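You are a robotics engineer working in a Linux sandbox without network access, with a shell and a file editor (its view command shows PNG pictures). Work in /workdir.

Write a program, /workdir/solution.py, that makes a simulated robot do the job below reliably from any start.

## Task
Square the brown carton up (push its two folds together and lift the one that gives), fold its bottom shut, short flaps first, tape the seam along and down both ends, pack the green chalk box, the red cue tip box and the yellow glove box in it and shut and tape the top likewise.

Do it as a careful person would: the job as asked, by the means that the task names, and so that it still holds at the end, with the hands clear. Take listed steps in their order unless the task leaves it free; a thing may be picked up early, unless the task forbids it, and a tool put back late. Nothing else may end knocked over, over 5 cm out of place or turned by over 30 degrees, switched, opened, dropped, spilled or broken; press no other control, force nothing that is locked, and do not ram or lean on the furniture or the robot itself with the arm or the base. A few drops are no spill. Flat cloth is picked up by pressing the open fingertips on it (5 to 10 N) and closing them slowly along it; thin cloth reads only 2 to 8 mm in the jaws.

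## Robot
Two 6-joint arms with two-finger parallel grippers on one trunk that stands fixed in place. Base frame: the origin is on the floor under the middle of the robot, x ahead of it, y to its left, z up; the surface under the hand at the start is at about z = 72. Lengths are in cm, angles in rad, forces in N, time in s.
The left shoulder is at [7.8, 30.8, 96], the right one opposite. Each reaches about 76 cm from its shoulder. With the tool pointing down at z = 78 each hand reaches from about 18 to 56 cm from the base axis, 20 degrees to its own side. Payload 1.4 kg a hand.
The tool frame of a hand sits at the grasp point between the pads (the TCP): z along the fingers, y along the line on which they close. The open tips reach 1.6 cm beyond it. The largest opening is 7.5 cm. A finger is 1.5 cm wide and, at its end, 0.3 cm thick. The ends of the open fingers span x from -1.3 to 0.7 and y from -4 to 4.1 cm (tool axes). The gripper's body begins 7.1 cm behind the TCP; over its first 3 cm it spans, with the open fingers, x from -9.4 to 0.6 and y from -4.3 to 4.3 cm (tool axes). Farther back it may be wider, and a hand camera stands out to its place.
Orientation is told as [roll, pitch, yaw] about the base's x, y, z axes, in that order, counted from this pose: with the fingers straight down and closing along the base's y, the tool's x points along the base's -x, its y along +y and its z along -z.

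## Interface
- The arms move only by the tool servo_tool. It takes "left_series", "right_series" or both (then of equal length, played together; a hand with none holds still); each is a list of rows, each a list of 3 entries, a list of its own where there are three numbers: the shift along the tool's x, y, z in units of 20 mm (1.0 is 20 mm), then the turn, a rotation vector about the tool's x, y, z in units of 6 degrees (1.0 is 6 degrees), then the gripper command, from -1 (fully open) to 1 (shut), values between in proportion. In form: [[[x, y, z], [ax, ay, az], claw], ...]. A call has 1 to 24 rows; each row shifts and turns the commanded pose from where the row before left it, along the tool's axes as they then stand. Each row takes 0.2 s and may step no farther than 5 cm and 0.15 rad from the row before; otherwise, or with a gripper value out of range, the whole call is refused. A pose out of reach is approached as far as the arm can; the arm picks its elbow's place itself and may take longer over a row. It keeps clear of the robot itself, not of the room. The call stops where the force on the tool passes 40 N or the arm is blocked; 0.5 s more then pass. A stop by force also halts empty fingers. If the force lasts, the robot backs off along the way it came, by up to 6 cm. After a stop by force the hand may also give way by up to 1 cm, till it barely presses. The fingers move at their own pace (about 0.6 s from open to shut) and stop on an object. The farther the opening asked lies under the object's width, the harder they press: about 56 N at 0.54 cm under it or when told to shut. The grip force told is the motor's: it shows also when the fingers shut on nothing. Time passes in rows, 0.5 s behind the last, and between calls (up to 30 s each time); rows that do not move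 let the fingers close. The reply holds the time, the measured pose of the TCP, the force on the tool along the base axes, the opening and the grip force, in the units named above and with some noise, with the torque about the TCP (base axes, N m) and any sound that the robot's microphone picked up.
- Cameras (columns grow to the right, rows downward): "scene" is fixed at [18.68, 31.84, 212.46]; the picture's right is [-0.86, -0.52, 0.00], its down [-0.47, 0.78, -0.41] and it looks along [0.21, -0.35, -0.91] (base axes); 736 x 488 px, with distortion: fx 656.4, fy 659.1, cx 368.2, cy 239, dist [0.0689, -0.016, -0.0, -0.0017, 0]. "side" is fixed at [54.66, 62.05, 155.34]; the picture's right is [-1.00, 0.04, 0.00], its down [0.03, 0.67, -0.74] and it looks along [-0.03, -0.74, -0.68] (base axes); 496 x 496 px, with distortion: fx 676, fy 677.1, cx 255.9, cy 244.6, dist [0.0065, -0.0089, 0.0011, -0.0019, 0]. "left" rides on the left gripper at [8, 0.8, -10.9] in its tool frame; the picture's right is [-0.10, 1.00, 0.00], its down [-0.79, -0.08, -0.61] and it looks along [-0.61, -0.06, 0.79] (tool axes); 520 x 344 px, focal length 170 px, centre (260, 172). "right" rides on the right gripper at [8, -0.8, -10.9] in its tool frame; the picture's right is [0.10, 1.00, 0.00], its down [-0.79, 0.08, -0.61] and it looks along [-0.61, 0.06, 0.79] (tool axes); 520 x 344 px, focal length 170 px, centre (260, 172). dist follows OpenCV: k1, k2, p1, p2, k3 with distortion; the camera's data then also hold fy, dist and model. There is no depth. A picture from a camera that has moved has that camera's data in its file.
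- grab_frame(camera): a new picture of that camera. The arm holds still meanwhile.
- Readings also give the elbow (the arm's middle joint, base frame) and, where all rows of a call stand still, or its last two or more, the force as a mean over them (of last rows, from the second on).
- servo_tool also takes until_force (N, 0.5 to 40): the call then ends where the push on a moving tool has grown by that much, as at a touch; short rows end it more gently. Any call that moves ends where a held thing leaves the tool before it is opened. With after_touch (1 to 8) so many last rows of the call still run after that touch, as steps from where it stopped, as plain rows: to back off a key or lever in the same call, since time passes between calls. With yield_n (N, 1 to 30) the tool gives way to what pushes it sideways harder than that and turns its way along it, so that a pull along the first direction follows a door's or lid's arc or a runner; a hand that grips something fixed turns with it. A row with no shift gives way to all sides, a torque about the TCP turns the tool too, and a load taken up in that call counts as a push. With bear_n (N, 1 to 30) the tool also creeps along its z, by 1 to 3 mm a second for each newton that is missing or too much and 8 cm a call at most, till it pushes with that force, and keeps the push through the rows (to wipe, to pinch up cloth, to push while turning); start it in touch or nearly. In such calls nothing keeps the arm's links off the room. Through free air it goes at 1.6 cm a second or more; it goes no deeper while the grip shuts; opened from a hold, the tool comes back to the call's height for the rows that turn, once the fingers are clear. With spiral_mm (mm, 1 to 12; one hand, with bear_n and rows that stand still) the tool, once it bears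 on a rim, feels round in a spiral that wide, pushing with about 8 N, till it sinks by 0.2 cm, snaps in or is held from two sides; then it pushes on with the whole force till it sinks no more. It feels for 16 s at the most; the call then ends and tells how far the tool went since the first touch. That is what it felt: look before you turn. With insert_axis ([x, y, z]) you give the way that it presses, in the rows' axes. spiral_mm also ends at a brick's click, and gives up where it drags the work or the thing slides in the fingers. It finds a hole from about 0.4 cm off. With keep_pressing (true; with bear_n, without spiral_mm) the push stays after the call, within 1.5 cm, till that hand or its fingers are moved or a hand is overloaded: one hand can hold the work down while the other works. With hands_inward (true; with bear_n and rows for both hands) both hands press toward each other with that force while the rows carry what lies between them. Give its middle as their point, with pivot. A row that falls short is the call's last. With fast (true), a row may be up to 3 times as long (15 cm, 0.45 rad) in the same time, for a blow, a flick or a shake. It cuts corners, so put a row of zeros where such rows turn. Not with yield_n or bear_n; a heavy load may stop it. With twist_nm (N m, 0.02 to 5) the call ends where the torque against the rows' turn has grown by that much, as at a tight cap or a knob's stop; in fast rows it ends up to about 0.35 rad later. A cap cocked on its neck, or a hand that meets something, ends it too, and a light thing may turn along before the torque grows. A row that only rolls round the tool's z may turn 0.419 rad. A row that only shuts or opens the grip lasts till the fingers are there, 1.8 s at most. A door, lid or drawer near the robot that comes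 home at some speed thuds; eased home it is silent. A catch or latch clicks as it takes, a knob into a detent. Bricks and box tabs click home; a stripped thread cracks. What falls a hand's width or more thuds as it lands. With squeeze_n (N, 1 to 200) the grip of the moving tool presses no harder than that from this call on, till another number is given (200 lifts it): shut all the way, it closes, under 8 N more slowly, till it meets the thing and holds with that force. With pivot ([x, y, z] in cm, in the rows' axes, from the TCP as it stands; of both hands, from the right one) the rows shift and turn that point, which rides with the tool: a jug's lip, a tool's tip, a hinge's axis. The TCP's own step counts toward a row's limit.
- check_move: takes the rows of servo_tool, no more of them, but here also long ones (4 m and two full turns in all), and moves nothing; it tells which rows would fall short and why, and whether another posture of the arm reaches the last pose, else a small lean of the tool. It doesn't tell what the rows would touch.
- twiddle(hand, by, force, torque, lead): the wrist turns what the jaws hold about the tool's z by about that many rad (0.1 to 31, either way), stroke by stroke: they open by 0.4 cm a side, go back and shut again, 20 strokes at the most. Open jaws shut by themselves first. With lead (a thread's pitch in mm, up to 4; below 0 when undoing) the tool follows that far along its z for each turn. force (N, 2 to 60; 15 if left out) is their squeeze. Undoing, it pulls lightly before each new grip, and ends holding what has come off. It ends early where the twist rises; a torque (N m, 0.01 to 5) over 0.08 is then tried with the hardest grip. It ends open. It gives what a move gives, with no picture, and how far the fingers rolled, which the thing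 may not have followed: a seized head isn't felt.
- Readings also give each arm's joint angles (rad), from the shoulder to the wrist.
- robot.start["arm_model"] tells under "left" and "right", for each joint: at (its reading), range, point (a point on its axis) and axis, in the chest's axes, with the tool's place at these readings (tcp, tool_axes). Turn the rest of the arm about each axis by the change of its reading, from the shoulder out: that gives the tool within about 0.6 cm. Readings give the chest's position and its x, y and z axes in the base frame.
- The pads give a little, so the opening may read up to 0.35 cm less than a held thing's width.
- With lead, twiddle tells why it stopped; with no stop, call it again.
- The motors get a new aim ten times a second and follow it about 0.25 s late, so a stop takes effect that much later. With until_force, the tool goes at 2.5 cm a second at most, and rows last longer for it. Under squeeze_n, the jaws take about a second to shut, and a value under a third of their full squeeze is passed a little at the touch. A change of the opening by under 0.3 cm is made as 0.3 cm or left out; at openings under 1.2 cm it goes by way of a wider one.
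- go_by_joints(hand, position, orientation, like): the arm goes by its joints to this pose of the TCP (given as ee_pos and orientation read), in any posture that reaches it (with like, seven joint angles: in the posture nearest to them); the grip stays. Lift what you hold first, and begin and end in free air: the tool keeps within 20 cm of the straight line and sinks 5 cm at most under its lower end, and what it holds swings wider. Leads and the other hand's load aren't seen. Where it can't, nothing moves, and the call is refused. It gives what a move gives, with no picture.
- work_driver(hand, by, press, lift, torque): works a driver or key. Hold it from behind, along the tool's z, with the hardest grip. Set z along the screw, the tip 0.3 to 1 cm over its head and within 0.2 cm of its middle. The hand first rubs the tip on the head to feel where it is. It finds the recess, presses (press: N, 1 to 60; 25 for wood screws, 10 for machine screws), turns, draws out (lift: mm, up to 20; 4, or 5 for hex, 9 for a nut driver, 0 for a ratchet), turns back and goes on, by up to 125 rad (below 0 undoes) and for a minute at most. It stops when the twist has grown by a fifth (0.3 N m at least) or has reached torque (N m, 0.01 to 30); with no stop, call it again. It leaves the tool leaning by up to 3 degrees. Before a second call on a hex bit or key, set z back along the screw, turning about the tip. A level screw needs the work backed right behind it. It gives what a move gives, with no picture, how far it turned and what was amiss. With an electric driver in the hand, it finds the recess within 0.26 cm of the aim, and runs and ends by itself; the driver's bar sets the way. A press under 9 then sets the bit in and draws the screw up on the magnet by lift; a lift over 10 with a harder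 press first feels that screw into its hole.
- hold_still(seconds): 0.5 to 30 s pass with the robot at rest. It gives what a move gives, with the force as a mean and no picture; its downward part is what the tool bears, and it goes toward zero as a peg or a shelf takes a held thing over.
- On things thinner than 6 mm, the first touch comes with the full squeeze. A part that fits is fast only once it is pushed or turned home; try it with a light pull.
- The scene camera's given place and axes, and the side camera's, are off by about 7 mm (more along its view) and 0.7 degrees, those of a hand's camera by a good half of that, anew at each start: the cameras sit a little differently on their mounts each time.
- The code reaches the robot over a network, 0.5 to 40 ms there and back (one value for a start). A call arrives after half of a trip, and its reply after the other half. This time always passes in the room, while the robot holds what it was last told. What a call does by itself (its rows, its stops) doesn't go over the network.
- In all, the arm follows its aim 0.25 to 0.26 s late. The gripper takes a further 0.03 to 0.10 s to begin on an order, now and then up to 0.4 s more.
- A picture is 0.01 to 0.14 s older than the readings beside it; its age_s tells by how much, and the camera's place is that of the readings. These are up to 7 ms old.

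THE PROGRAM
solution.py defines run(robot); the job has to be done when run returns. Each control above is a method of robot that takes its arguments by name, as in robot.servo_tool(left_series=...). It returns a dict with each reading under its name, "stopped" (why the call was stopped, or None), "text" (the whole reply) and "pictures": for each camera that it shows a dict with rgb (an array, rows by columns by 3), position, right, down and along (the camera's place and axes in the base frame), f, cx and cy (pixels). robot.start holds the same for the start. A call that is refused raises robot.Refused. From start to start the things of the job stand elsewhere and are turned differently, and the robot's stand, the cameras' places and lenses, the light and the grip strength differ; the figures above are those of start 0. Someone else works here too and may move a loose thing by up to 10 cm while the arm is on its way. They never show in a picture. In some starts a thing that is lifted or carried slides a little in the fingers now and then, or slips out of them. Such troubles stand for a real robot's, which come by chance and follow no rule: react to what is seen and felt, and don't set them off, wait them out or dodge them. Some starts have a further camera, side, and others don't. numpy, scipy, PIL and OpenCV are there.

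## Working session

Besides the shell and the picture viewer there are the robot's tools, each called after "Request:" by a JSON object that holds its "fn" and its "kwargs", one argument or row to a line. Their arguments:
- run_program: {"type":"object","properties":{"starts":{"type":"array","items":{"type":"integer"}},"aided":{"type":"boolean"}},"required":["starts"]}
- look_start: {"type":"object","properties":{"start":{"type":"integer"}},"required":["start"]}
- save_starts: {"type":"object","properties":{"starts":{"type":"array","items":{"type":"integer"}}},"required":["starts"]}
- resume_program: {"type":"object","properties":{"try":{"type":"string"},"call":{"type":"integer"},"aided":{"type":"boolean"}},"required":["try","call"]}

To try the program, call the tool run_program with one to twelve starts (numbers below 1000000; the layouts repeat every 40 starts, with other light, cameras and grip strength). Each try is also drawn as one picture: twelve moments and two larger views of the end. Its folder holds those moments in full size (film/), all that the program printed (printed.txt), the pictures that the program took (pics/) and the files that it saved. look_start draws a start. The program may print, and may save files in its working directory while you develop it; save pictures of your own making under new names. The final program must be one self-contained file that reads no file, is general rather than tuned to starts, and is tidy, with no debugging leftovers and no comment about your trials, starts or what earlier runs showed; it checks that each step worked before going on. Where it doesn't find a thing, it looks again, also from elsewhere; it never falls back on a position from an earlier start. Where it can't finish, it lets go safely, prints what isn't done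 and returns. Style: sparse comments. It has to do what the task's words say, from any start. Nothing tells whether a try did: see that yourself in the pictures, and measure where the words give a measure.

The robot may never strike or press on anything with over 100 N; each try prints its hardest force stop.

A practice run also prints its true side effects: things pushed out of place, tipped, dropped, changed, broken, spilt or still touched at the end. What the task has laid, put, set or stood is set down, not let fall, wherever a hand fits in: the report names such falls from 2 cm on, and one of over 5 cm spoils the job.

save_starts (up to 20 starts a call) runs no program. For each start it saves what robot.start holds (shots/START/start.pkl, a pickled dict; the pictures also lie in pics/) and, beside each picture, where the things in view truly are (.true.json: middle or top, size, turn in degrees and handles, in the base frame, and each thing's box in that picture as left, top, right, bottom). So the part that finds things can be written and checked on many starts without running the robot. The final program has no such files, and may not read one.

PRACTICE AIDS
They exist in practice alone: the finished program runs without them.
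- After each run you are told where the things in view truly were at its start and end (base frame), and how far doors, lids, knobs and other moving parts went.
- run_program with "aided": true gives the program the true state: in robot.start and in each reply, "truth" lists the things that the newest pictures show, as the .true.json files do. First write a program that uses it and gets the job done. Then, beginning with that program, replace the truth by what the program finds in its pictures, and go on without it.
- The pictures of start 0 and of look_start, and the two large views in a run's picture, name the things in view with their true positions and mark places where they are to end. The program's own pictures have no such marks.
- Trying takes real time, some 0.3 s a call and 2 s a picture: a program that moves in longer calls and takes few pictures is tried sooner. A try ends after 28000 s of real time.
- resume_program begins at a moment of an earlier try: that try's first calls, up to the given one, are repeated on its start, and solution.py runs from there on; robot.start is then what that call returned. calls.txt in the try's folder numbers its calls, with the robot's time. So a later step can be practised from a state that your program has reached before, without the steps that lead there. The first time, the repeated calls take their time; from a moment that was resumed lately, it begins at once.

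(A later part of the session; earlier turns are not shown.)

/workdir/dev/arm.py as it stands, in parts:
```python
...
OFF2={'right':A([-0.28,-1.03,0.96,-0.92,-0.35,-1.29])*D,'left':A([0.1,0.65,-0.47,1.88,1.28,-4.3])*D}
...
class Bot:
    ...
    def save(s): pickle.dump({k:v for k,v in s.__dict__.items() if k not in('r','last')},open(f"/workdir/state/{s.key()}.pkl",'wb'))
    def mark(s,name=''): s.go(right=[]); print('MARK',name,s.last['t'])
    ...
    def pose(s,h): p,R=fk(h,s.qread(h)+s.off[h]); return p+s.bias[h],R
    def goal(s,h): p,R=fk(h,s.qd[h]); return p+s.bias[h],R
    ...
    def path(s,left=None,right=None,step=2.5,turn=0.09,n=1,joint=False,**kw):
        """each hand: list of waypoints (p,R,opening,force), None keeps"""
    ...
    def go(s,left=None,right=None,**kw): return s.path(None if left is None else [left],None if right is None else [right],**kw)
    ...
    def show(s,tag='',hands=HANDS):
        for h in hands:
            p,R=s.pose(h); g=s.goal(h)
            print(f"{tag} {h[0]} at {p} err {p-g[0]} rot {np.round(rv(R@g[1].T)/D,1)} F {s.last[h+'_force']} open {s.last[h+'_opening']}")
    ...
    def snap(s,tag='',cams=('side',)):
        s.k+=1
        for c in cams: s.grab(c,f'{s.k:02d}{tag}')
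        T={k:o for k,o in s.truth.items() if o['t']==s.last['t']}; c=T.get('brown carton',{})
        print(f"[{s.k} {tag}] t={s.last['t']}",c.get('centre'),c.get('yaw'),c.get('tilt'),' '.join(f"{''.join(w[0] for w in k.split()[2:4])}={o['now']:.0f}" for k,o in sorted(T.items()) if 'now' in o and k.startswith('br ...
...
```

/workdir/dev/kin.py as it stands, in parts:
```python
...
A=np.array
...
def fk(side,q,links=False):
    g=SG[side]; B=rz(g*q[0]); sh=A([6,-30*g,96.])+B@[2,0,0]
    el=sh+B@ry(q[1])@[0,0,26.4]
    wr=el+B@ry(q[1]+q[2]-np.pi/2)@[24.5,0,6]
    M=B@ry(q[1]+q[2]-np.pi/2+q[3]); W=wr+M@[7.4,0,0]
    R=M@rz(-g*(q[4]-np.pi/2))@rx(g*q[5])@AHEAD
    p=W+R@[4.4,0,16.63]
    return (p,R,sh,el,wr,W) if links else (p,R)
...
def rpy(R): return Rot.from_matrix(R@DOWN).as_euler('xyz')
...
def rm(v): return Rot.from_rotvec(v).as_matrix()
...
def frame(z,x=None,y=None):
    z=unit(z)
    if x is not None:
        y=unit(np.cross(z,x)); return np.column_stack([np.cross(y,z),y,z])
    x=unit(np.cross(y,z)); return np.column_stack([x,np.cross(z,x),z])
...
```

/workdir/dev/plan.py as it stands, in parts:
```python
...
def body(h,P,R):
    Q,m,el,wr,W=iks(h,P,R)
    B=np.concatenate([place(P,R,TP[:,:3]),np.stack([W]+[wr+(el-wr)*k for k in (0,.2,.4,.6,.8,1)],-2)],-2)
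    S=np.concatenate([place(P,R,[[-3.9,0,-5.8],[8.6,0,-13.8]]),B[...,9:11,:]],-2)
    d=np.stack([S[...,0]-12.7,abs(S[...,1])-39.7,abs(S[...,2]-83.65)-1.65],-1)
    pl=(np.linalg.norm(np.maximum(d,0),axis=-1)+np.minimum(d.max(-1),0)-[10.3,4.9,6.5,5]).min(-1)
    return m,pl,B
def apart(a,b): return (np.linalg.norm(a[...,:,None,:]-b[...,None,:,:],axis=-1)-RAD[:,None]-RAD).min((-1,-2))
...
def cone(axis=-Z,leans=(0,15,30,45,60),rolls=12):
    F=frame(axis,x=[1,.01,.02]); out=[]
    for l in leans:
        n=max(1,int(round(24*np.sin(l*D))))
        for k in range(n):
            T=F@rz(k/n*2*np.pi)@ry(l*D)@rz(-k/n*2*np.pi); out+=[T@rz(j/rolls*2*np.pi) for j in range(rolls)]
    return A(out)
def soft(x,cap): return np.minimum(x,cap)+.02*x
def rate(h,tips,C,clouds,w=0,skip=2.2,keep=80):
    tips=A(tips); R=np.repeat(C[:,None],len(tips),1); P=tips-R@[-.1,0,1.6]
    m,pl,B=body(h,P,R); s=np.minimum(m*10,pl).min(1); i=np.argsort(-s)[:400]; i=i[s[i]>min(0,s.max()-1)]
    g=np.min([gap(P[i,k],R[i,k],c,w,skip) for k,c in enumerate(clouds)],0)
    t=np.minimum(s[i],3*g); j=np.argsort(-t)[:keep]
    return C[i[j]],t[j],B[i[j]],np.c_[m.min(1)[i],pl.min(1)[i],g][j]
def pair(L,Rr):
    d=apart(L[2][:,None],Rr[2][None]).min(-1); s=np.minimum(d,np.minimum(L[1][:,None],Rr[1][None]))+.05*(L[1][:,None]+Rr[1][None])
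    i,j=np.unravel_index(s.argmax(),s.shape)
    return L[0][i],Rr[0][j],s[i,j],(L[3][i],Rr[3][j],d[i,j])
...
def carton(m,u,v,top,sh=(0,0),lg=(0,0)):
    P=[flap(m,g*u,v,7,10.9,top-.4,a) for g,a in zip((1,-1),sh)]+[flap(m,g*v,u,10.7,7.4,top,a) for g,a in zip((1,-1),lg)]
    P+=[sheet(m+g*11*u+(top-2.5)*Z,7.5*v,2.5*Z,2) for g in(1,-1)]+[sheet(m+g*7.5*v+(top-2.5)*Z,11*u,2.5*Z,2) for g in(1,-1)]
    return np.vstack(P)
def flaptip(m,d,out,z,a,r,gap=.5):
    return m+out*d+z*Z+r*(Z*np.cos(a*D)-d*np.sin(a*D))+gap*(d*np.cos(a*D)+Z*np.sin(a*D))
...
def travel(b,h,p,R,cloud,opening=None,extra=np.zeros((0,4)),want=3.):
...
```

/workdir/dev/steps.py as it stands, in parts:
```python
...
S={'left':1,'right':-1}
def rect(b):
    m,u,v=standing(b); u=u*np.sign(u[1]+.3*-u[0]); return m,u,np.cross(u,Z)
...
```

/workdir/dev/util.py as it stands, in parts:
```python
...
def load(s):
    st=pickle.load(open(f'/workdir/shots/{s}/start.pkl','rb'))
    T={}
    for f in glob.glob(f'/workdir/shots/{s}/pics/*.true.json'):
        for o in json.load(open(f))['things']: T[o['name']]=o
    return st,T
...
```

View /workdir/v/a.jpg

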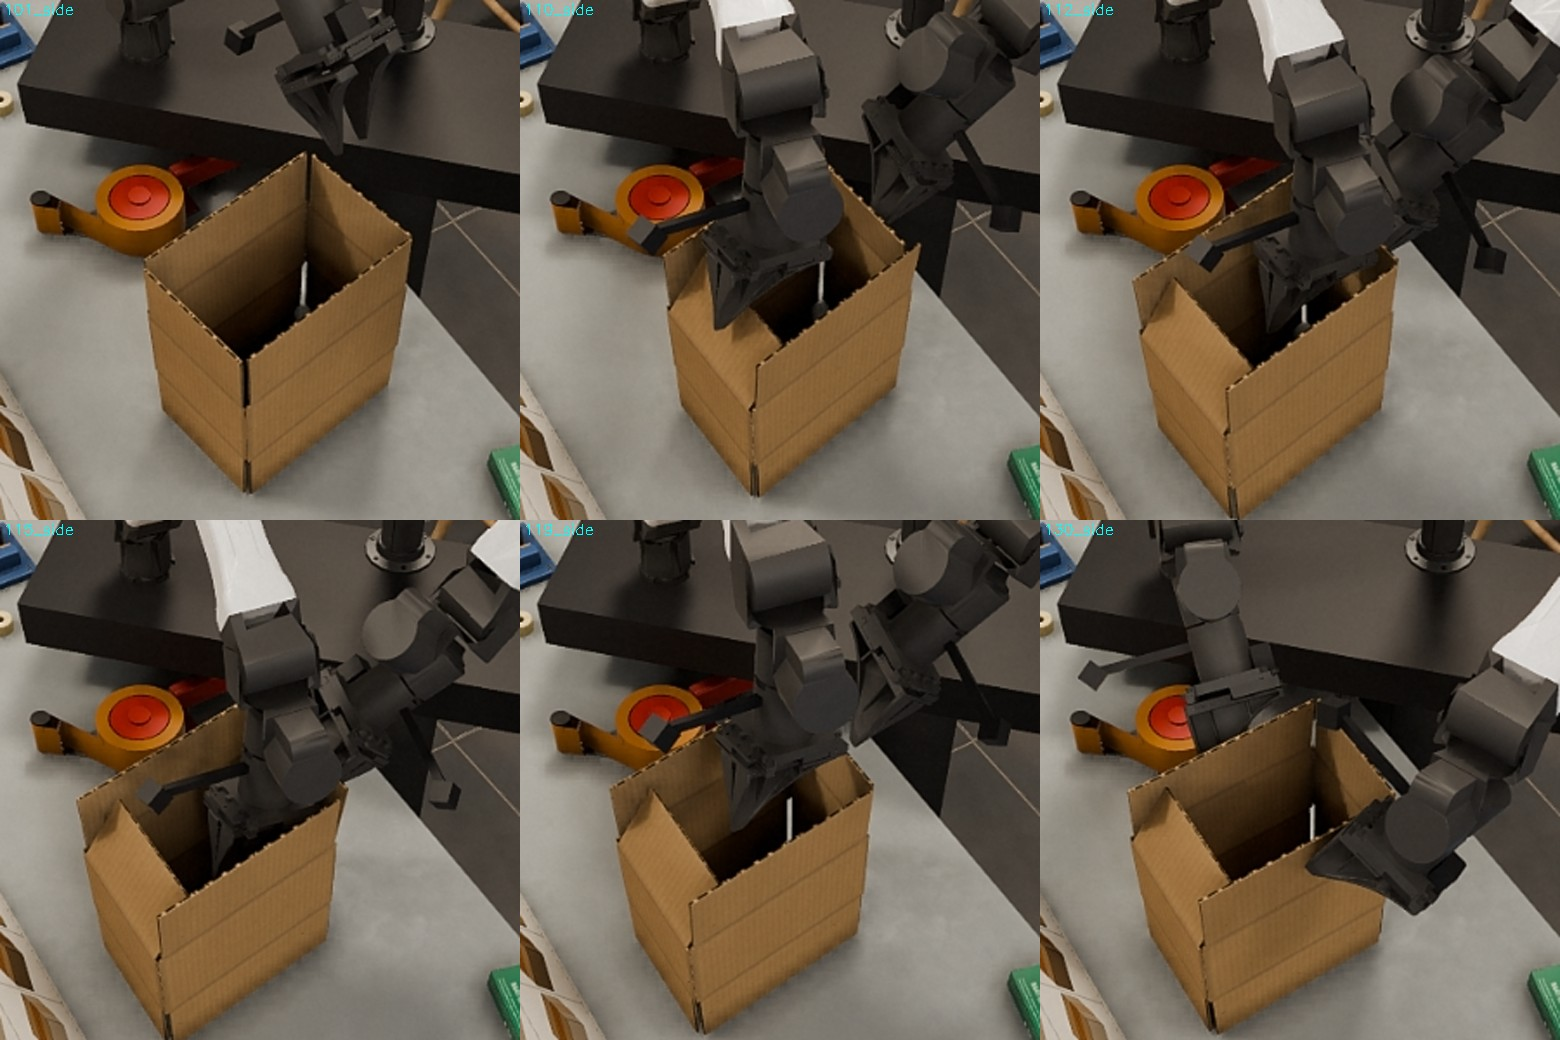

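```bash
cd /workdir && grep -n "MARK" runs/044_start2/printed.txt | head -2; grep -E " (9[4-7])\.[0-9] s" runs/044_start2/calls.txt; cat >> dev/steps.py <<'EOF'
OTHER={'left':'right','right':'left'}
def pinches(d): return A([frame(-Z*np.cos(l*D)+np.cross(d,Z)*np.sin(l*D),y=g*d) for l in range(-60,61,10) for g in (1,-1)])
def fold(b,h,m,d,out,z,amax,cloud,pinch,peak,hold=6):
    """cloud(a): the carton with this flap at angle a"""
    o=OTHER[h]; C=cone(leans=(0,10,20,30,40,50),rolls=16); rad=lambda a:np.interp(a,[0,90,140],[6,5,5.5])
    An=(0,45,90,amax); cl=[cloud(a) for a in An]
    me=rate(h,[flaptip(m,d,out,z,a,rad(a),1.2) for a in An],C,cl,skip=0)
    at=m-d*(out if pinch else out+.3)+Z*(z+3.7 if pinch else z-1.5)
    you=rate(o,[at]*4,pinches(d),cl,w=4,skip=0) if pinch else rate(o,[at-d]*4,cone(leans=(15,30,45,60,75)),cl,skip=0)
    R,Ro,sc,info=pair(me,you); print('fold',h,'%.1f'%sc,*info,R[:,2],Ro[:,2])
    def arc(a,F=0,gap=.2):
        nn=d*np.cos(a*D)+Z*np.sin(a*D); return [tip(flaptip(m,d,out,z,a,rad(a),gap),R,-nn),R,0,-F*nn]
    p=tip(at,Ro,None if pinch else d); pre=p-7*Ro[:,2] if pinch else p-4*d
    for k,w,op in sorted([(o,[pre,Ro],4 if pinch else 0),(h,arc(0,gap=4)[:2],0)],key=lambda x:-body(x[0],*x[1])[2][9][2]*0):
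        if k==o and apart(body(o,pre,Ro)[2],body(h,*b.goal(h))[2])<3: print('blocked')
        travel(b,k,*w,cloud(0),op)
    b.go(**{o:[p,Ro],h:arc(0,gap=1.5)},step=1.2)
    if pinch: b.go(**{o:[None,None,0]},n=6,squeeze_n=30)
    b.snap('set'); p0=b.pose(o)[0]; m0=m
    for a in (0,10,20,30,45,60,75,90,105,120,135):
        if a>amax: break
        F=peak*np.interp(a,[0,15,60,90],[0,1,.8,.7])
        b.go(**{h:arc(a,F),o:[None,None,None,d*F*max(np.cos(a*D),0)*(a<50)]},step=.6)
        s=(b.pose(o)[0]-p0)@d; m=m0+d*min(s,0 if not pinch else 9)
        if a in (10,20,30,60,90,135): b.snap(f'{a} s={s:.1f} e={np.round(b.pose(h)[0]-b.goal(h)[0],1)} F={b.last[h+"_force"]}')
    b.last.update(b.r.hold_still(seconds=hold))
    back=max(amax-70,15); b.path(**{h:[arc(a) for a in range(amax-15,back-1,-15)]+[arc(back,gap=3)]},step=1)
    if pinch: b.go(**{o:[None,None,4]},n=4,squeeze_n=200)
    b.go(**{o:[pre+(2*Z if pinch else 0)]}); p,R=b.goal(h); b.go(**{h:[p-3*R[:,2]+3*Z]}); b.snap('rest')
EOF
cat > solution.py <<'EOF'
import sys,os,time
sys.path.insert(0,'/workdir/dev')
from steps import *
def run(robot):
    b=Bot(robot)
    c=A([49.7,-1.1,72.]); e=rz(-135*D)@[1,0,0]; t=np.cross(Z,e)
    M=c+7.7*Z; R=frame(t-Z,x=t+Z); P=c+10.8*e-9.6*t+7*Z
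    def hand(m,a,yaw=0,up=0): Q=rz(yaw*D)@rm(-e*a*D); return [m*[1,1,0]+Z*(72+12.55*np.sin(a*D)+7.7*np.cos(a*D)+up)+Q@(P-M),Q@R]
    M1=A([37,-9,0]); mix=lambda k: M+(M1-M)*k
    b.path(right=[hand(mix(a/120),a,-max(a-40,0)*1.1,max(a-78,0)/8) for a in range(10,91,10)],step=1.2,turn=.06)
    t1=rz(-80*D)@t; b.path(right=[hand(M1+4*t1,90,-80,1.5)],step=1.5); b.go(right=hand(M1+4*t1,90,-80,0),step=.5)
    b.go(right=hand(M1-2*t1,90,-80,0),step=.5)
    b.go(right=[None,None,3],n=4,squeeze_n=200); p,R=b.goal('right'); b.path(right=[[p-7*R[:,2]],[p-7*R[:,2]+4*Z]]); b.snap()
    m,u,v=rect(b); travel(b,'right',A([36,-32,103]),rz(.5)@DOWN,carton(m,u,v,17.7),0); b.mark('stood')
    fold(b,'right',m,-u,10.9,17.3,135,lambda a:carton(m,u,v,17.7,(0,a)),True,5); b.mark('one')
    assert b.truth['brown carton left bottom flap']['now']>60
    m,u,v=rect(b); fold(b,'left',m,u,10.9,17.3,135,lambda a:carton(m,u,v,17.7,(a,80)),False,5); b.mark('two')
EOF
```

```text
6:MARK pinched 96.0
13:MARK stood 115.4
62 95.2 s servo_tool
63 95.2 s grab_frame
64 96.0 s servo_tool
```

Request:
{"fn": "resume_program", "kwargs": {
  "try": "044_start2",
  "call": 64,
  "aided": true
}}

```text
start 2: the program crashed; ended at 114 s after 8 calls; force stops 0; side effects: none; picture: runs/045_start2/film.png
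truly, at the start (base frame, cm): brown carton middle [49.1, -1.1, 72.2], turned -135.0 degrees; green chalk box middle [50.1, 25.5, 73.4], turned 30.0 degrees; brown carton inside top [46.0, 2.1, 79.8], turned -135.0 degrees; red cue tip box middle [65.9, 17.1, 73.5], turned -142.0 degrees; yellow glove box middle [70.9, 5.9, 73.7], turned -83.0 degrees; brown carton back bottom flap middle [32.3, -5.4, 73.1], turned to 0.0 degrees (shut 90.0, open 0.0); brown carton left bottom flap middle [45.6, 7.4, 72.8], turned to 0.0 degrees (shut 90.0, open 0.0); brown carton right bottom flap middle [30.1, -8.1, 72.4], turned to -0.0 degrees (shut 90.0, open 0.0); brown carton front bottom flap middle [42.9, 5.2, 72.2], turned to 0.0 degrees (shut 90.0, open 0.0); brown carton back wall middle [38.5, -11.7, 73.1], turned to 178.0 degrees (shut 90.0, open 0.0); red tape gun middle [19.7, -24.6, 74.9], turned -45.0 degrees; brown carton left wall middle [51.6, 1.4, 72.8], turned to 2.0 degrees (shut 90.0, open 0.0); brown carton back top flap middle [44.8, -17.9, 73.1], turned to 0.0 degrees (shut 90.0, open 0.0); brown carton front top flap middle [55.4, -7.3, 72.2], turned to 0.0 degrees (shut 90.0, open 0.0); brown carton left top flap middle [57.6, -4.6, 72.8], turned to 0.0 degrees (shut 90.0, open 0.0)
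truly, at the end (base frame, cm): brown carton middle [43.0, -1.3, 84.6], turned 148.0 degrees; green chalk box middle [50.1, 25.5, 73.4], turned 30.0 degrees; brown carton inside top [38.8, -7.8, 89.1], turned 148.0 degrees; red cue tip box middle [65.9, 17.1, 73.5], turned -142.0 degrees; yellow glove box middle [70.9, 5.9, 73.7], turned -83.0 degrees; brown carton right bottom flap middle [29.1, -1.6, 93.1], turned to -0.1 degrees (shut 90.0, open 0.0); brown carton back bottom flap middle [34.1, -13.9, 93.5], turned to 0.0 degrees (shut 90.0, open 0.0); brown carton right wall middle [29.1, -1.6, 84.6], turned to 87.0 degrees (shut 90.0, open 0.0); brown carton front bottom flap middle [42.9, -1.4, 93.5], turned to 0.6 degrees (shut 90.0, open 0.0); brown carton back wall middle [34.1, -13.9, 84.6], turned to 93.0 degrees (shut 90.0, open 0.0); brown carton left bottom flap middle [48.0, -13.6, 93.1], turned to 0.0 degrees (shut 90.0, open 0.0); brown carton right top flap middle [29.1, -1.6, 76.2], turned to -0.0 degrees (shut 90.0, open 0.0); brown carton left wall middle [48.0, -13.6, 84.6], turned to 87.0 degrees (shut 90.0, open 0.0); brown carton back top flap middle [34.1, -13.9, 75.8], turned to 0.1 degrees (shut 90.0, open 0.0); brown carton front top flap middle [42.9, -1.4, 75.8], turned to 1.1 degrees (shut 90.0, open 0.0); brown carton left top flap middle [48.0, -13.6, 76.2], turned to 0.0 degrees (shut 90.0, open 0.0)
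truly, parts that move: brown carton back bottom flap turns from 90 (shut) to 0 (open) degrees: 0 at the start, 0 to 0 on the way, 0 at the end; brown carton left bottom flap turns from 90 (shut) to 0 (open) degrees: 0 at the start, 0 to 0 on the way, 0 at the end; brown carton right bottom flap turns from 90 (shut) to 0 (open) degrees: -0 at the start, -1.9 to 1.7 on the way, -0.1 at the end; brown carton front bottom flap turns from 90 (shut) to 0 (open) degrees: 0 at the start, 0 to 0.6 on the way, 0.6 at the end; brown carton back wall turns from 90 (shut) to 0 (open) degrees: 178 at the start, 45 to 178 on the way, 93 at the end; brown carton left wall turns from 90 (shut) to 0 (open) degrees: 2 at the start, 2 to 135 on the way, 87 at the end; brown carton back top flap turns from 90 (shut) to 0 (open) degrees: 0 at the start, 0 to 0.1 on the way, 0.1 at the end; brown carton front top flap turns from 90 (shut) to 0 (open) degrees: 0 at the start, 0 to 4.6 on the way, 1.1 at the end
state /workdir/state/96.0_34.39_35.28_-1.94.pkl 0.030000000000001137
[23 ] t=113.9 [43.0, -1.3, 84.6] 148.0 90 bb=0 bt=0 bw=93 fb=1 ft=1 lb=0 lt=0 lw=87 rb=-0 rt=-0 rw=87
Traceback (most recent call last):
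  File "solution.py", line 14, in run
    m,u,v=rect(b); travel(b,'right',A([36,-32,103]),rz(.5)@DOWN,carton(m,u,v,17.7),0); b.mark('stood')
                   ~~~~~~^^^^^^^^^^^^^^^^^^^^^^^^^^^^^^^^^^^^^^^^^^^^^^^^^^^^^^^^^^^^
  File "/workdir/dev/plan.py", line 88, in travel
    q0=b.qd[h]; q1,mg=b.ik(h,p,R); assert mg>0,(h,p,q1)
                                          ^^^^
AssertionError: ('right', array([ 36, -32, 103]), array([ 0.  ,  0.28,  1.31,  1.56,  1.57, -0.5 ]))
```

```bash
cd /workdir && sed -i 's/q1,mg=b.ik(h,p,R); assert mg>0,(h,p,q1)/q1,mg=b.ik(h,p,R)\n    if mg<0: raise ValueError((h,p,q1))/' dev/plan.py && cat > dev/fake.py <<'EOF'
"""python3 -O dev/fake.py T : dry-run solution.py from the saved state at robot time T"""
import sys,glob,pickle,os,runpy
sys.path.insert(0,'/workdir/dev')
import arm
from plan import *
T=float(sys.argv[1]); f=max((f for f in glob.glob('/workdir/state/*.pkl') if abs(float(f.split('/')[-1].split('_')[0])-T)<.06),key=os.path.getmtime); S=pickle.load(open(f,'rb'))
class Fake:
    def __init__(s):
        s.t=T; s.c={h:fk(h,S['qc'][h]) for h in HANDS}; s.o=dict(S['claw']); s.start=s.read()
    def read(s):
        r=dict(t=round(s.t,1),stopped=None,text='')
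        for h in HANDS:
            p,R=s.c[h]; r.update({h+'_ee_pos':list(p),h+'_orientation':list(rpy(R)),h+'_force':[0,0,0],h+'_moment':[0,0,0],h+'_opening':s.o[h],h+'_grip_force':0})
        return r
    def servo_tool(s,left_series=None,right_series=None,**k):
        G={h:v for h,v in (('left',left_series),('right',right_series)) if v}; worst={}
        for i in range(len(next(iter(G.values())))):
            for h,v in G.items():
                d,a,c=v[i]; p,R=s.c[h]
                if np.linalg.norm(d)*2>5 or np.linalg.norm(a)*6*D>.15: raise ValueError(('row too long',h,i,d,a))
                s.c[h]=(p+R@d*2,R@rm(A(a)*6*D)); s.o[h]=(1-c)*3.75
            B={h:body(h,*s.c[h]) for h in HANDS}; s.t+=.2
            for n,x in [('arm-arm',apart(B['left'][2],B['right'][2]))]+[(h+' plate',B[h][1]) for h in G]:
                if x<.5: worst[n]=round(min(worst.get(n,9),float(x)),1)
        if worst: print('   !!',round(s.t,1),worst)
        s.t+=.5; return s.read()
    def hold_still(s,seconds): s.t+=seconds; return s.read()
    def grab_frame(s,camera): return {'pictures':{camera:{}}}
def init(s,robot,off=OFF2): s.r=robot; s.last=dict(robot.start); s.__dict__.update(S)
arm.Bot.__init__=init; arm.Bot.save=lambda s:None; arm.Bot.snap=lambda s,*a,**k:None; arm.Bot.show=lambda s,*a,**k:None
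os.chdir('/tmp'); runpy.run_path('/workdir/solution.py')['run'](Fake()); print('dry run ok')
EOF
cat > solution.py <<'EOF'
import sys,os,time
sys.path.insert(0,'/workdir/dev')
from steps import *
def run(robot):
    b=Bot(robot); b.snap()
    m,u,v=rect(b); travel(b,'right',A([38,-32,102]),frame(A([.3,0,-1]),x=[-1,0,0]),carton(m,u,v,17.7),0); b.mark('stood')
    fold(b,'right',m,-u,10.9,17.3,135,lambda a:carton(m,u,v,17.7,(0,a)),True,5); b.mark('one')
    assert b.truth['brown carton left bottom flap']['now']>60
    m,u,v=rect(b); fold(b,'left',m,u,10.9,17.3,135,lambda a:carton(m,u,v,17.7,(a,80)),False,5); b.mark('two')
EOF
tail -2 runs/045_start2/calls.txt; sed -i 's/^    def snap(s,tag=.., *cams=(.side.,)):/&/' dev/arm.py; python3 - <<'EOF'
s=open('/workdir/dev/arm.py').read()
s=s.replace("        T={k:o for k,o in s.truth.items() if o['t']==s.last['t']}","        s.save(); T={k:o for k,o in s.truth.items() if o['t']==s.last['t']}")
open('/workdir/dev/arm.py','w').write(s)
import pickle,glob
f=glob.glob('/workdir/state/113.9_*')[0]; S=pickle.load(open(f,'rb')); S['truth']=pickle.load(open('/workdir/runs/045_start2/23_side.pkl','rb'))['truth']; pickle.dump(S,open(f,'wb'))
EOF
python3 -O dev/fake.py 113.9
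```

```text
71 113.9 s servo_tool
72 114.0 s grab_frame
travel right room 4.1 (ends 4.8 25.2)
MARK stood 118.1
fold right 1.3 [ 0.13 20.35  0.33] [ 0.49 13.35  2.  ] 1.7494577268000753 [ 0.17  0.   -0.98] [-0.34 -0.55 -0.77]
travel left room 1.1 (ends 20.4 0.8)Traceback (most recent call last):
  File "/workdir/dev/fake.py", line 31, in <module>
    os.chdir('/tmp'); runpy.run_path('/workdir/solution.py')['run'](Fake()); print('dry run ok')
                      ~~~~~~~~~~~~~~~~~~~~~~~~~~~~~~~~~~~~~~~~~~~~~^^^^^^^^
  File "/workdir/solution.py", line 7, in run
    fold(b,'right',m,-u,10.9,17.3,135,lambda a:carton(m,u,v,17.7,(0,a)),True,5); b.mark('one')
    ~~~~^^^^^^^^^^^^^^^^^^^^^^^^^^^^^^^^^^^^^^^^^^^^^^^^^^^^^^^^^^^^^^^^^^^^^^^
  File "/workdir/dev/steps.py", line 56, in fold
    travel(b,k,*w,cloud(0),op)
    ~~~~~~^^^^^^^^^^^^^^^^^^^^
  File "/workdir/dev/plan.py", line 89, in travel
    if mg<0: raise ValueError((h,p,q1))
             ^^^^^^^^^^^^^^^^^^^^^^^^^^
ValueError: ('right', array([ 51.38, -15.92,  96.96]), array([0.26, 1.  , 0.36, 1.62, 1.61, 0.64]))
```

```bash
cd /workdir && python3 - <<'EOF'
s=open('dev/plan.py').read()
s=s.replace("def rate(h,tips,C,clouds,w=0,skip=2.2,keep=80):","def rate(h,tips,C,clouds,w=0,skip=0,keep=80,back=0):")
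s=s.replace("P=tips-R@[-.1,0,1.6]\n","P=tips-R@[-.1,0,1.6]-R[...,2]*(back*np.ones(len(tips)))[:,None]\n")
open('dev/plan.py','w').write(s)
s=open('dev/steps.py').read()
a=s.index("    An=(0,45,90,amax); cl=[cloud(a) for a in An]"); z=s.index("    R,Ro,sc,info")
s=s[:a]+"""    An=(0,0,45,90,amax); cl=[cloud(a) for a in An]
    me=rate(h,[flaptip(m,d,out,z,a,rad(a),g) for a,g in zip(An,(3.5,1.2,1.2,1.2,1.2))],C,cl)
    at=m-d*(out if pinch else out+.3)+Z*(z+3.7 if pinch else z-1.5)
    you=rate(o,[at]*5,pinches(d),cl,w=4,back=A([8,0,0,0,0])) if pinch else rate(o,[at-4*d]+[at-d]*4,cone(leans=(15,30,45,60,75)),cl)
"""+s[z:]
s=s.replace("pre=p-7*Ro[:,2] if pinch","pre=p-8*Ro[:,2] if pinch").replace("(h,arc(0,gap=4)[:2],0)","(h,arc(0,gap=3.5)[:2],0)").replace("b.go(**{o:[pre+(2*Z if pinch else 0)]})","b.go(**{o:[pre]})")
s=s.replace("""in sorted([(o,[pre,Ro],4 if pinch else 0),(h,arc(0,gap=3.5)[:2],0)],key=lambda x:-body(x[0],*x[1])[2][9][2]*0):
        if k==o and apart(body(o,pre,Ro)[2],body(h,*b.goal(h))[2])<3: print('blocked')
""","""in [(o,[pre,Ro],4 if pinch else 0),(h,arc(0,gap=3.5)[:2],0)][::1 if apart(body(o,pre,Ro)[2],body(h,*b.goal(h))[2])>3 else -1]:
""")
open('dev/steps.py','w').write(s)
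EOF
python3 -O dev/fake.py 113.9
```

```text
travel right room 4.1 (ends 4.8 25.2)
MARK stood 118.1
fold right 0.6 [ 0.13 22.04  0.17] [ 0.13 13.35  2.  ] 0.7388446110039295 [ 0.17  0.   -0.98] [-0.34 -0.55 -0.77]
travel left room 1.7 (ends 20.4 1.4)
travel right room 2.7 (ends 24.3 2.4)
   !! 138.0 {'arm-arm': 0.3}
   !! 151.5 {'arm-arm': 0.3}
MARK one 156.4
fold left 2.0 [0.18 5.81 0.65] [ 0.29 29.24  0.93] 13.951428193819796 [ 0.64  0.01 -0.77] [-0.    0.5  -0.87]
travel right room 3.5 (ends 3.4 3.5)
travel left room 1.7 (ends 1.4 3.2)
MARK two 194.9
dry run ok
```

Request:
{"fn": "resume_program", "kwargs": {
  "try": "045_start2",
  "call": 72,
  "aided": true
}}

```text
start 2: the program ran to its end; ended at 204 s after 62 calls; force stops 0; side effects: none; picture: runs/046_start2/film.png
truly, at the start (base frame, cm): brown carton middle [49.1, -1.1, 72.2], turned -135.0 degrees; green chalk box middle [50.1, 25.5, 73.4], turned 30.0 degrees; brown carton inside top [46.0, 2.1, 79.8], turned -135.0 degrees; red cue tip box middle [65.9, 17.1, 73.5], turned -142.0 degrees; yellow glove box middle [70.9, 5.9, 73.7], turned -83.0 degrees; brown carton back bottom flap middle [32.3, -5.4, 73.1], turned to 0.0 degrees (shut 90.0, open 0.0); brown carton left bottom flap middle [45.6, 7.4, 72.8], turned to 0.0 degrees (shut 90.0, open 0.0); brown carton right bottom flap middle [30.1, -8.1, 72.4], turned to -0.0 degrees (shut 90.0, open 0.0); brown carton front bottom flap middle [42.9, 5.2, 72.2], turned to 0.0 degrees (shut 90.0, open 0.0); brown carton back wall middle [38.5, -11.7, 73.1], turned to 178.0 degrees (shut 90.0, open 0.0); red tape gun middle [19.7, -24.6, 74.9], turned -45.0 degrees; brown carton left wall middle [51.6, 1.4, 72.8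], turned to 2.0 degrees (shut 90.0, open 0.0); brown carton back top flap middle [44.8, -17.9, 73.1], turned to 0.0 degrees (shut 90.0, open 0.0); brown carton front top flap middle [55.4, -7.3, 72.2], turned to 0.0 degrees (shut 90.0, open 0.0); brown carton left top flap middle [57.6, -4.6, 72.8], turned to 0.0 degrees (shut 90.0, open 0.0)
truly, at the end (base frame, cm): brown carton middle [42.9, -0.4, 84.6], turned 149.0 degrees; green chalk box middle [50.1, 25.5, 73.4], turned 30.0 degrees; brown carton inside top [38.9, -7.0, 89.1], turned 149.0 degrees; red cue tip box middle [65.9, 17.1, 73.5], turned -142.0 degrees; yellow glove box middle [70.9, 5.9, 73.7], turned -83.0 degrees; brown carton left wall middle [48.6, -12.8, 84.6], turned to 90.2 degrees (shut 90.0, open 0.0); brown carton left bottom flap middle [45.3, -10.9, 90.0], turned to 79.2 degrees (shut 90.0, open 0.0); brown carton right bottom flap middle [32.6, -3.2, 90.2], turned to 76.6 degrees (shut 90.0, open 0.0); brown carton back bottom flap middle [35.1, -13.7, 93.5], turned to 0.0 degrees (shut 90.0, open 0.0); brown carton left top flap middle [48.6, -12.8, 76.2], turned to 0.0 degrees (shut 90.0, open 0.0); brown carton front bottom flap middle [42.9, -0.5, 93.5], turned to 0.5 degrees (shut 90.0, open 0.0); brown carton right wall middle [29.4, -1.3, 84.6], turned to 90.2 degrees (shut 90.0, open 0.0); brown carton back wall middle [35.1, -13.7, 84.6], turned to 89.8 degrees (shut 90.0, open 0.0); carton leaflet middle [67.8, -30.3, 85.3], turned -135.0 degrees; brown carton back top flap middle [35.1, -13.6, 75.8], turned to 0.6 degrees (shut 90.0, open 0.0); brown carton front top flap middle [42.8, -0.5, 75.8], turned to 1.0 degrees (shut 90.0, open 0.0)
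truly, parts that move: brown carton back bottom flap turns from 90 (shut) to 0 (open) degrees: 0 at the start, 0 to 0 on the way, 0 at the end; brown carton left bottom flap turns from 90 (shut) to 0 (open) degrees: 0 at the start, 0 to 133.9 on the way, 79.2 at the end; brown carton right bottom flap turns from 90 (shut) to 0 (open) degrees: -0 at the start, -1.9 to 129.3 on the way, 76.6 at the end; brown carton front bottom flap turns from 90 (shut) to 0 (open) degrees: 0 at the start, 0 to 0.6 on the way, 0.5 at the end; brown carton back wall turns from 90 (shut) to 0 (open) degrees: 178 at the start, 89 to 178 on the way, 89.8 at the end; brown carton left wall turns from 90 (shut) to 0 (open) degrees: 2 at the start, 2 to 91 on the way, 90.2 at the end; brown carton back top flap turns from 90 (shut) to 0 (open) degrees: 0 at the start, 0 to 0.6 on the way, 0.6 at the end; brown carton front top flap turns from 90 (shut) to 0 (open) degrees: 0 at the start, 0 to 4.6 on the way, 1 at the end
vel left room 1.7 (ends 20.4 1.4)
travel right room 2.7 (ends 24.3 2.4)
[24 set] t=133.3 [43.1, -1.2, 84.6] 149.0 90 bb=0 bt=0 bw=90 fb=1 ft=1 lb=1 lt=0 lw=90 rb=0 rt=-0 rw=90
[25 10 s=-0.0 e=[ 0.6 -0.4 -0.5] F=[13.4, -0.4, 3.7]] t=135.8 [43.1, -1.1, 84.7] 149.0 90 bb=0 bt=0 bw=90 fb=1 ft=1 lb=11 lt=0 lw=90 rb=1 rt=-0 rw=90
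[26 20 s=0.0 e=[ 0.7 -0.2 -0.4] F=[13.4, -0.8, 4.1]] t=136.7 [43.1, -1.0, 84.7] 150.0 90 bb=0 bt=0 bw=91 fb=1 ft=1 lb=20 lt=0 lw=89 rb=1 rt=-0 rw=89
[27 30 s=0.1 e=[ 0.7 -0.3 -0.4] F=[12.3, 0.0, 4.1]] t=137.7 [43.1, -1.1, 84.7] 150.0 90 bb=0 bt=0 bw=91 fb=1 ft=1 lb=33 lt=0 lw=89 rb=1 rt=-0 rw=89
[28 60 s=-0.0 e=[ 0.1 -0.3 -0.6] F=[10.1, 0.6, 4.4]] t=140.1 [43.2, -1.1, 84.6] 150.0 90 bb=0 bt=0 bw=91 fb=1 ft=1 lb=71 lt=0 lw=89 rb=1 rt=-0 rw=89
[29 90 s=-0.0 e=[ 0.6 -0.6 -0.4] F=[8.4, 1.9, 4.3]] t=142.4 [43.2, -1.1, 84.6] 150.0 90 bb=0 bt=0 bw=91 fb=1 ft=1 lb=98 lt=0 lw=89 rb=0 rt=-0 rw=89
[30 135 s=-0.0 e=[ 1.2 -0.9  0.8] F=[-0.5, 0.5, 7.1]] t=145.8 [43.2, -1.1, 84.6] 150.0 90 bb=0 bt=0 bw=92 fb=1 ft=1 lb=132 lt=0 lw=88 rb=0 rt=-0 rw=88
[31 rest] t=159.6 [43.2, -1.1, 84.6] 150.0 90 bb=0 bt=1 bw=92 fb=1 ft=1 lb=79 lt=0 lw=88 rb=0 rt=-0 rw=88
MARK one 160.3
fold left 2.1 [0.18 6.12 0.64] [ 0.27 26.2   0.88] 17.401457119127702 [ 0.64  0.01 -0.77] [ 0.19  0.95 -0.26]
travel right room 3.0 (ends 3.4 3.6)
travel left room 1.7 (ends 1.4 3.2)
[32 set] t=178.9 [43.0, -1.0, 84.6] 150.0 90 bb=0 bt=1 bw=92 fb=1 ft=1 lb=79 lt=0 lw=88 rb=0 rt=-0 rw=88
[33 10 s=-0.1 e=[-0.3  0.4 -0.3] F=[-5.4, 7.5, 0.2]] t=181.2 [43.3, -1.0, 84.7] 150.0 90 bb=0 bt=1 bw=92 fb=1 ft=1 lb=79 lt=0 lw=88 rb=11 rt=-0 rw=88
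[34 20 s=-0.1 e=[-0.6  0.5 -0.3] F=[-9.8, 8.8, 3.1]] t=182.2 [43.4, -1.0, 84.6] 150.0 90 bb=0 bt=1 bw=91 fb=1 ft=1 lb=79 lt=0 lw=89 rb=18 rt=-0 rw=89
[35 30 s=-0.1 e=[-0.6  0.3 -0.4] F=[-9.1, 6.7, 1.9]] t=183.2 [43.4, -1.0, 84.6] 150.0 90 bb=0 bt=1 bw=91 fb=1 ft=1 lb=79 lt=0 lw=89 rb=34 rt=-0 rw=89
[36 60 s=-0.5 e=[-0.9  0.5 -0.6] F=[-6.3, 6.6, 3.1]] t=185.5 [43.5, -0.9, 84.6] 149.0 90 bb=0 bt=0 bw=89 fb=1 ft=1 lb=79 lt=0 lw=91 rb=72 rt=-0 rw=91
[37 90 s=-0.5 e=[-0.3  0.1 -0.2] F=[-0.7, -0.2, 5.9]] t=187.8 [43.5, -0.9, 84.6] 149.0 90 bb=0 bt=0 bw=89 fb=1 ft=1 lb=79 lt=0 lw=91 rb=100 rt=-0 rw=91
[38 135 s=-0.5 e=[ 0.2 -0.4  0.4] F=[3.0, -2.8, 8.4]] t=191.4 [43.5, -0.9, 84.7] 149.0 90 bb=0 bt=1 bw=89 fb=1 ft=1 lb=79 lt=0 lw=91 rb=128 rt=-0 rw=91
[39 rest] t=203.2 [42.9, -0.4, 84.6] 149.0 90 bb=0 bt=1 bw=90 fb=0 ft=1 lb=79 lt=0 lw=90 rb=77 rw=90
MARK two 203.9
```

```bash
cd /workdir && tail -1 runs/046_start2/calls.txt && python3 - <<'EOF'
s=open('dev/steps.py').read()
s=s.replace("pinch,peak,hold=6):","pinch,peak,hold=6,stay=False):")
s=s.replace("    back=max(amax-70,15);","    if stay: b.go(**{o:[pre,None,None,0*Z]}); return\n    back=max(amax-70,15);")
s+='''
def straddles(v):
    out=[]
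    for psi in range(-40,41,10):
        y=rz(psi*D)@v
        out+=[frame(-Z*np.cos(l*D)+np.cross(y,Z)*np.sin(l*D),y=g*y) for l in range(-50,51,10) for g in (1,-1)]
    return A(out)
def holdshut(b,m,u,v,top,at,F=14):
    """left hand takes the +v flap down and lands its other finger on the -v flap"""
    An=(25,45,90); C=straddles(v); pt=lambda a,g: flaptip(m+at*u,v,7.4,top,a,5.4,g)-2*v
    Cs,sc,B,info=rate('left',[pt(a,g) for a,g in zip(An,(4,1.2,1.2))],C,[carton(m,u,v,top,(90,90),(a,90)) for a in An],w=4.5,keep=200)
    d=apart(B,body('right',*b.goal('right'))[2]).min(1); i=np.argmax(np.minimum(sc,d)+.1*info[:,0]+Cs[:,2,2]*-.3); R=Cs[i]; print('hold',sc[i],d[i],info[i],R[:,2],R[:,1])
    w=3.6/abs(R[:,1]@v)
    def arc(a,F=0,g=.2): nn=v*np.cos(a*D)+Z*np.sin(a*D); return [tip(pt(a,g),R,-Z),R,w,-F*nn]
    travel(b,'left',*arc(25,g=4)[:2],carton(m,u,v,top,(80,80),(35,90)),w)
    b.path(left=[arc(a,F=np.interp(a,[35,90],[0,6])) for a in (25,40,55,70,80,90)],step=.7); b.snap('down')
    b.go(left=arc(90,F)); p,Rr=b.goal('right'); b.go(right=[p+Z,None,None,0*Z]); b.go(right=[p+3*Z-4*Rr[:,2]]); b.snap('held'); b.show()
'''
open('dev/steps.py','w').write(s)
EOF
cat > solution.py <<'EOF'
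import sys,os,time
sys.path.insert(0,'/workdir/dev')
from steps import *
def run(robot):
    b=Bot(robot); b.snap()
    m,u,v=rect(b)
    fold(b,'left',m,v,7.4,17.7,90,lambda a:carton(m,u,v,17.7,(80,80),(a,0)),False,7); b.mark('one')
    assert b.truth['brown carton front bottom flap']['now']>20
    m,u,v=rect(b); fold(b,'right',m-5*u,-v,7.4,17.7,90,lambda a:carton(m,u,v,17.7,(80,80),(37,a)),False,7,stay=True); b.snap(); b.mark('two')
    m,u,v=rect(b); holdshut(b,m,u,v,17.7,6); b.snap(cams=('scene','left')); b.mark('held')
EOF
python3 -O dev/fake.py 203.9
```

```text
134 203.9 s servo_tool
fold left 2.7 [ 0.27 21.07  0.8 ] [0.55 5.88 1.11] 11.183361714767228 [ 0.   -0.5  -0.87] [ 0.31  0.81 -0.5 ]
travel right room 3.5 (ends 4.1 4.5)
travel left room 3.2 (ends 5.3 3.1)
UNREACHABLE left [ 43.89   2.36 103.12] [0.46 0.97 0.24 1.67 1.11 0.14] -0.13503553383779998
MARK one 234.2
fold right 2.1 [ 0.32 22.45  0.63] [ 0.49 27.77  1.13] 11.073572238042084 [-0.    0.5  -0.87] [-0.18 -0.85 -0.5 ]
travel left room 4.0 (ends 8.8 4.4)
travel right room 3.1 (ends 4.5 3.1)
MARK two 258.9
hold 1.2613681554794312 6.176215946347899 [ 0.92 14.41  0.42] [ 0.21 -0.61 -0.77] [0.95 0.33 0.  ]
travel left room 3.0 (ends 4.4 2.7)
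MARK held 275.2
dry run ok
```

```bash
cd /workdir && sed -i 's/b.go(\*\*{o:\[pre\]}); p,R=b.goal(h); b.go(\*\*{h:\[p-3\*R\[:,2\]+3\*Z\]}); b.snap/b.go(**{o:[pre]}); b.snap/' dev/steps.py && python3 -O dev/fake.py 203.9 | grep -v travel
```

```text
fold left 2.7 [ 0.27 21.07  0.8 ] [0.55 5.88 1.11] 11.183361714767228 [ 0.   -0.5  -0.87] [ 0.31  0.81 -0.5 ]
MARK one 233.1
fold right 2.1 [ 0.32 22.45  0.63] [ 0.49 27.77  1.13] 11.073572238042084 [-0.    0.5  -0.87] [-0.18 -0.85 -0.5 ]
MARK two 258.0
hold 1.2613681554794312 6.176215946347899 [ 0.92 14.41  0.42] [ 0.21 -0.61 -0.77] [0.95 0.33 0.  ]
MARK held 274.3
dry run ok
```

Request:
{"fn": "resume_program", "kwargs": {
  "try": "046_start2",
  "call": 134,
  "aided": true
}}

```text
start 2: the program crashed; ended at 235 s after 23 calls; force stops 0; side effects: none; picture: runs/047_start2/film.png
truly, at the start (base frame, cm): brown carton middle [49.1, -1.1, 72.2], turned -135.0 degrees; green chalk box middle [50.1, 25.5, 73.4], turned 30.0 degrees; brown carton inside top [46.0, 2.1, 79.8], turned -135.0 degrees; red cue tip box middle [65.9, 17.1, 73.5], turned -142.0 degrees; yellow glove box middle [70.9, 5.9, 73.7], turned -83.0 degrees; brown carton back bottom flap middle [32.3, -5.4, 73.1], turned to 0.0 degrees (shut 90.0, open 0.0); brown carton left bottom flap middle [45.6, 7.4, 72.8], turned to 0.0 degrees (shut 90.0, open 0.0); brown carton right bottom flap middle [30.1, -8.1, 72.4], turned to -0.0 degrees (shut 90.0, open 0.0); brown carton front bottom flap middle [42.9, 5.2, 72.2], turned to 0.0 degrees (shut 90.0, open 0.0); brown carton back wall middle [38.5, -11.7, 73.1], turned to 178.0 degrees (shut 90.0, open 0.0); red tape gun middle [19.7, -24.6, 74.9], turned -45.0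 degrees; brown carton left wall middle [51.6, 1.4, 72.8], turned to 2.0 degrees (shut 90.0, open 0.0); brown carton back top flap middle [44.8, -17.9, 73.1], turned to 0.0 degrees (shut 90.0, open 0.0); brown carton front top flap middle [55.4, -7.3, 72.2], turned to 0.0 degrees (shut 90.0, open 0.0); brown carton left top flap middle [57.6, -4.6, 72.8], turned to 0.0 degrees (shut 90.0, open 0.0)
truly, at the end (base frame, cm): brown carton middle [43.5, -1.1, 84.6], turned 149.0 degrees; green chalk box middle [50.1, 25.5, 73.4], turned 30.0 degrees; brown carton inside top [39.5, -7.6, 89.1], turned 149.0 degrees; red cue tip box middle [65.9, 17.1, 73.5], turned -142.0 degrees; yellow glove box middle [70.9, 5.9, 73.7], turned -83.0 degrees; brown carton front bottom flap middle [43.4, -1.1, 93.5], turned to 1.2 degrees (shut 90.0, open 0.0); brown carton back wall middle [35.0, -13.9, 84.6], turned to 92.4 degrees (shut 90.0, open 0.0); brown carton back bottom flap middle [35.1, -13.8, 93.5], turned to 1.1 degrees (shut 90.0, open 0.0); brown carton back top flap middle [35.1, -13.9, 75.8], turned to 1.0 degrees (shut 90.0, open 0.0); brown carton left bottom flap middle [45.7, -11.2, 90.1], turned to 79.0 degrees (shut 90.0, open 0.0); brown carton right bottom flap middle [32.8, -3.8, 90.2], turned to 76.5 degrees (shut 90.0, open 0.0); brown carton right wall middle [29.7, -1.7, 84.6], turned to 87.6 degrees (shut 90.0, open 0.0); brown carton left wall middle [48.8, -13.3, 84.6], turned to 87.6 degrees (shut 90.0, open 0.0); red tape gun middle [19.7, -24.6, 74.9], turned -45.0 degrees; brown carton right top flap middle [29.7, -1.7, 76.2], turned to -0.0 degrees (shut 90.0, open 0.0); brown carton left top flap middle [48.8, -13.3, 76.2], turned to 0.0 degrees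 (shut 90.0, open 0.0)
truly, parts that move: brown carton back bottom flap turns from 90 (shut) to 0 (open) degrees: 0 at the start, 0 to 1.1 on the way, 1.1 at the end; brown carton left bottom flap turns from 90 (shut) to 0 (open) degrees: 0 at the start, 0 to 133.9 on the way, 79 at the end; brown carton right bottom flap turns from 90 (shut) to 0 (open) degrees: -0 at the start, -0.1 to 129.3 on the way, 76.5 at the end; brown carton front bottom flap turns from 90 (shut) to 0 (open) degrees: 0 at the start, 0 to 13.2 on the way, 1.2 at the end; brown carton back wall turns from 90 (shut) to 0 (open) degrees: 178 at the start, 89 to 178 on the way, 92.4 at the end; brown carton left wall turns from 90 (shut) to 0 (open) degrees: 2 at the start, 2 to 91 on the way, 87.6 at the end; brown carton back top flap turns from 90 (shut) to 0 (open) degrees: 0 at the start, 0 to 4.2 on the way, 1 at the end; brown carton front top flap turns from 90 (shut) to 0 (open) degrees: 0 at the start, -1.6 to 1.3 on the way, -1.6 at the end
state /workdir/state/203.9_30.49_52.48_-16.82.pkl 0.030000000000001137
[40 ] t=203.9 [42.9, -0.4, 84.6] 149.0 90 bb=0 bt=1 bw=90 fb=0 ft=1 lb=79 lt=0 lw=90 rb=77 rw=90
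fold left 2.7 [ 0.27 21.07  0.8 ] [0.55 5.88 1.11] 11.183361714767228 [ 0.   -0.5  -0.87] [ 0.31  0.81 -0.5 ]
travel right room 3.5 (ends 4.1 4.5)
travel left room 3.2 (ends 5.3 3.1)
[41 set] t=214.7 [42.9, -0.4, 84.6] 149.0 90 bb=0 bt=1 bw=90 fb=0 ft=1 lb=79 lt=0 lw=90 rb=77 rt=-0 rw=90
[42 10 s=0.2 e=[-0.   0.2 -0.6] F=[9.9, 2.0, 1.5]] t=217.2 [43.0, -0.5, 84.7] 149.0 90 bb=0 bt=0 bw=90 fb=9 ft=1 lb=79 lt=0 lw=90 rb=76 rt=-0 rw=90
[43 20 s=0.2 e=[ 0.2  0.6 -0.4] F=[14.6, 3.6, 5.6]] t=218.2 [43.0, -0.5, 84.7] 149.0 90 bb=0 bt=0 bw=90 fb=13 ft=1 lb=79 lt=0 lw=90 rb=76 rt=-0 rw=90
[44 30 s=0.1 e=[0.6 1.3 0. ] F=[14.2, 6.4, 9.5]] t=219.1 [43.0, -0.5, 84.6] 149.0 90 bb=0 bt=1 bw=90 fb=13 ft=1 lb=79 lt=0 lw=90 rb=77 rt=-0 rw=90
[45 60 s=-0.4 e=[ 2.1  2.8 -0.2] F=[11.3, 6.0, 8.6]] t=221.4 [42.9, -1.0, 84.6] 149.0 90 bb=0 bt=4 bw=91 fb=11 ft=-1 lb=79 lt=0 lw=89 rb=76 rt=-0 rw=89
[46 90 s=-0.5 e=[3.2 3.8 0.1] F=[10.9, 5.6, 10.6]] t=223.7 [42.9, -1.3, 84.6] 147.0 90 bb=0 bt=2 bw=90 fb=2 ft=-1 lb=79 lt=0 lw=90 rb=76 rt=-0 rw=90
[47 rest] t=234.6 [43.5, -1.1, 84.6] 149.0 90 bb=1 bt=1 bw=92 fb=1 lb=79 lt=0 lw=88 rb=76 rt=-0 rw=88
MARK one 235.3
Traceback (most recent call last):
  File "solution.py", line 8, in run
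    assert b.truth['brown carton front bottom flap']['now']>20
           ^^^^^^^^^^^^^^^^^^^^^^^^^^^^^^^^^^^^^^^^^^^^^^^^^^^
AssertionError
```

```bash
cd /workdir && cat > solution.py <<'EOF'
import sys,os,time
sys.path.insert(0,'/workdir/dev')
from steps import *
def run(robot):
    b=Bot(robot); b.snap()
    m,u,v=rect(b); top=17.7
    C=cone(leans=(0,10,20,30,40),rolls=16); rad=lambda a:5.5
    An=(70,90,135); cl=[carton(m,u,v,top,(max(a,80),)*2) for a in An]
    best=pair(*[rate(h,[flaptip(m,g*u,11.1,top-.4,a,rad(a),1.2) for a in An],C,cl) for h,g in S.items()]); print('shorts',best[2:])
    RR=dict(left=best[0],right=best[1])
    def arc(h,a,F=0,gap=.2):
        g=S[h]; R=RR[h]; nn=g*u*np.cos(a*D)+Z*np.sin(a*D)
        return [tip(flaptip(m,g*u,11.1,top-.4,a,rad(a),gap),R,-nn),R,0,-F*nn]
    for k,hold in enumerate((0.5,30,30)):
        b.path(**{h:[arc(h,a,F=np.interp(a,[75,135],[0,5])) for a in (65,80,100,120,135,142)] for h in S},step=1); b.snap('over'); robot.hold_still(seconds=hold)
        b.path(**{h:[arc(h,a) for a in (120,100,80,60)] for h in S},step=1); b.snap(f'rest {hold}')
    for s in (5,15,30): b.last.update(robot.hold_still(seconds=s)); b.snap(f'+{s}')
    b.mark()
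EOF
python3 -O dev/fake.py 203.9
```

```text
shorts (np.float64(1.6861142456531524), (array([0.35, 5.92, 0.51]), array([ 0.4 , 21.33,  0.58]), np.float64(4.552554783659989)))
MARK  333.5
dry run ok
```

```bash
cd /workdir && sed -i "s/^    for k,hold in enumerate/    for h in S: travel(b,h,*arc(h,65,gap=2.5)[:2],cl[0],0)\n&/" solution.py && python3 -O dev/fake.py 203.9
```

```text
shorts (np.float64(1.6861142456531524), (array([0.35, 5.92, 0.51]), array([ 0.4 , 21.33,  0.58]), np.float64(4.552554783659989)))
travel left room 2.2 (ends 5.3 1.9)
travel right room 3.0 (ends 4.1 3.9)
MARK  337.3
dry run ok
```

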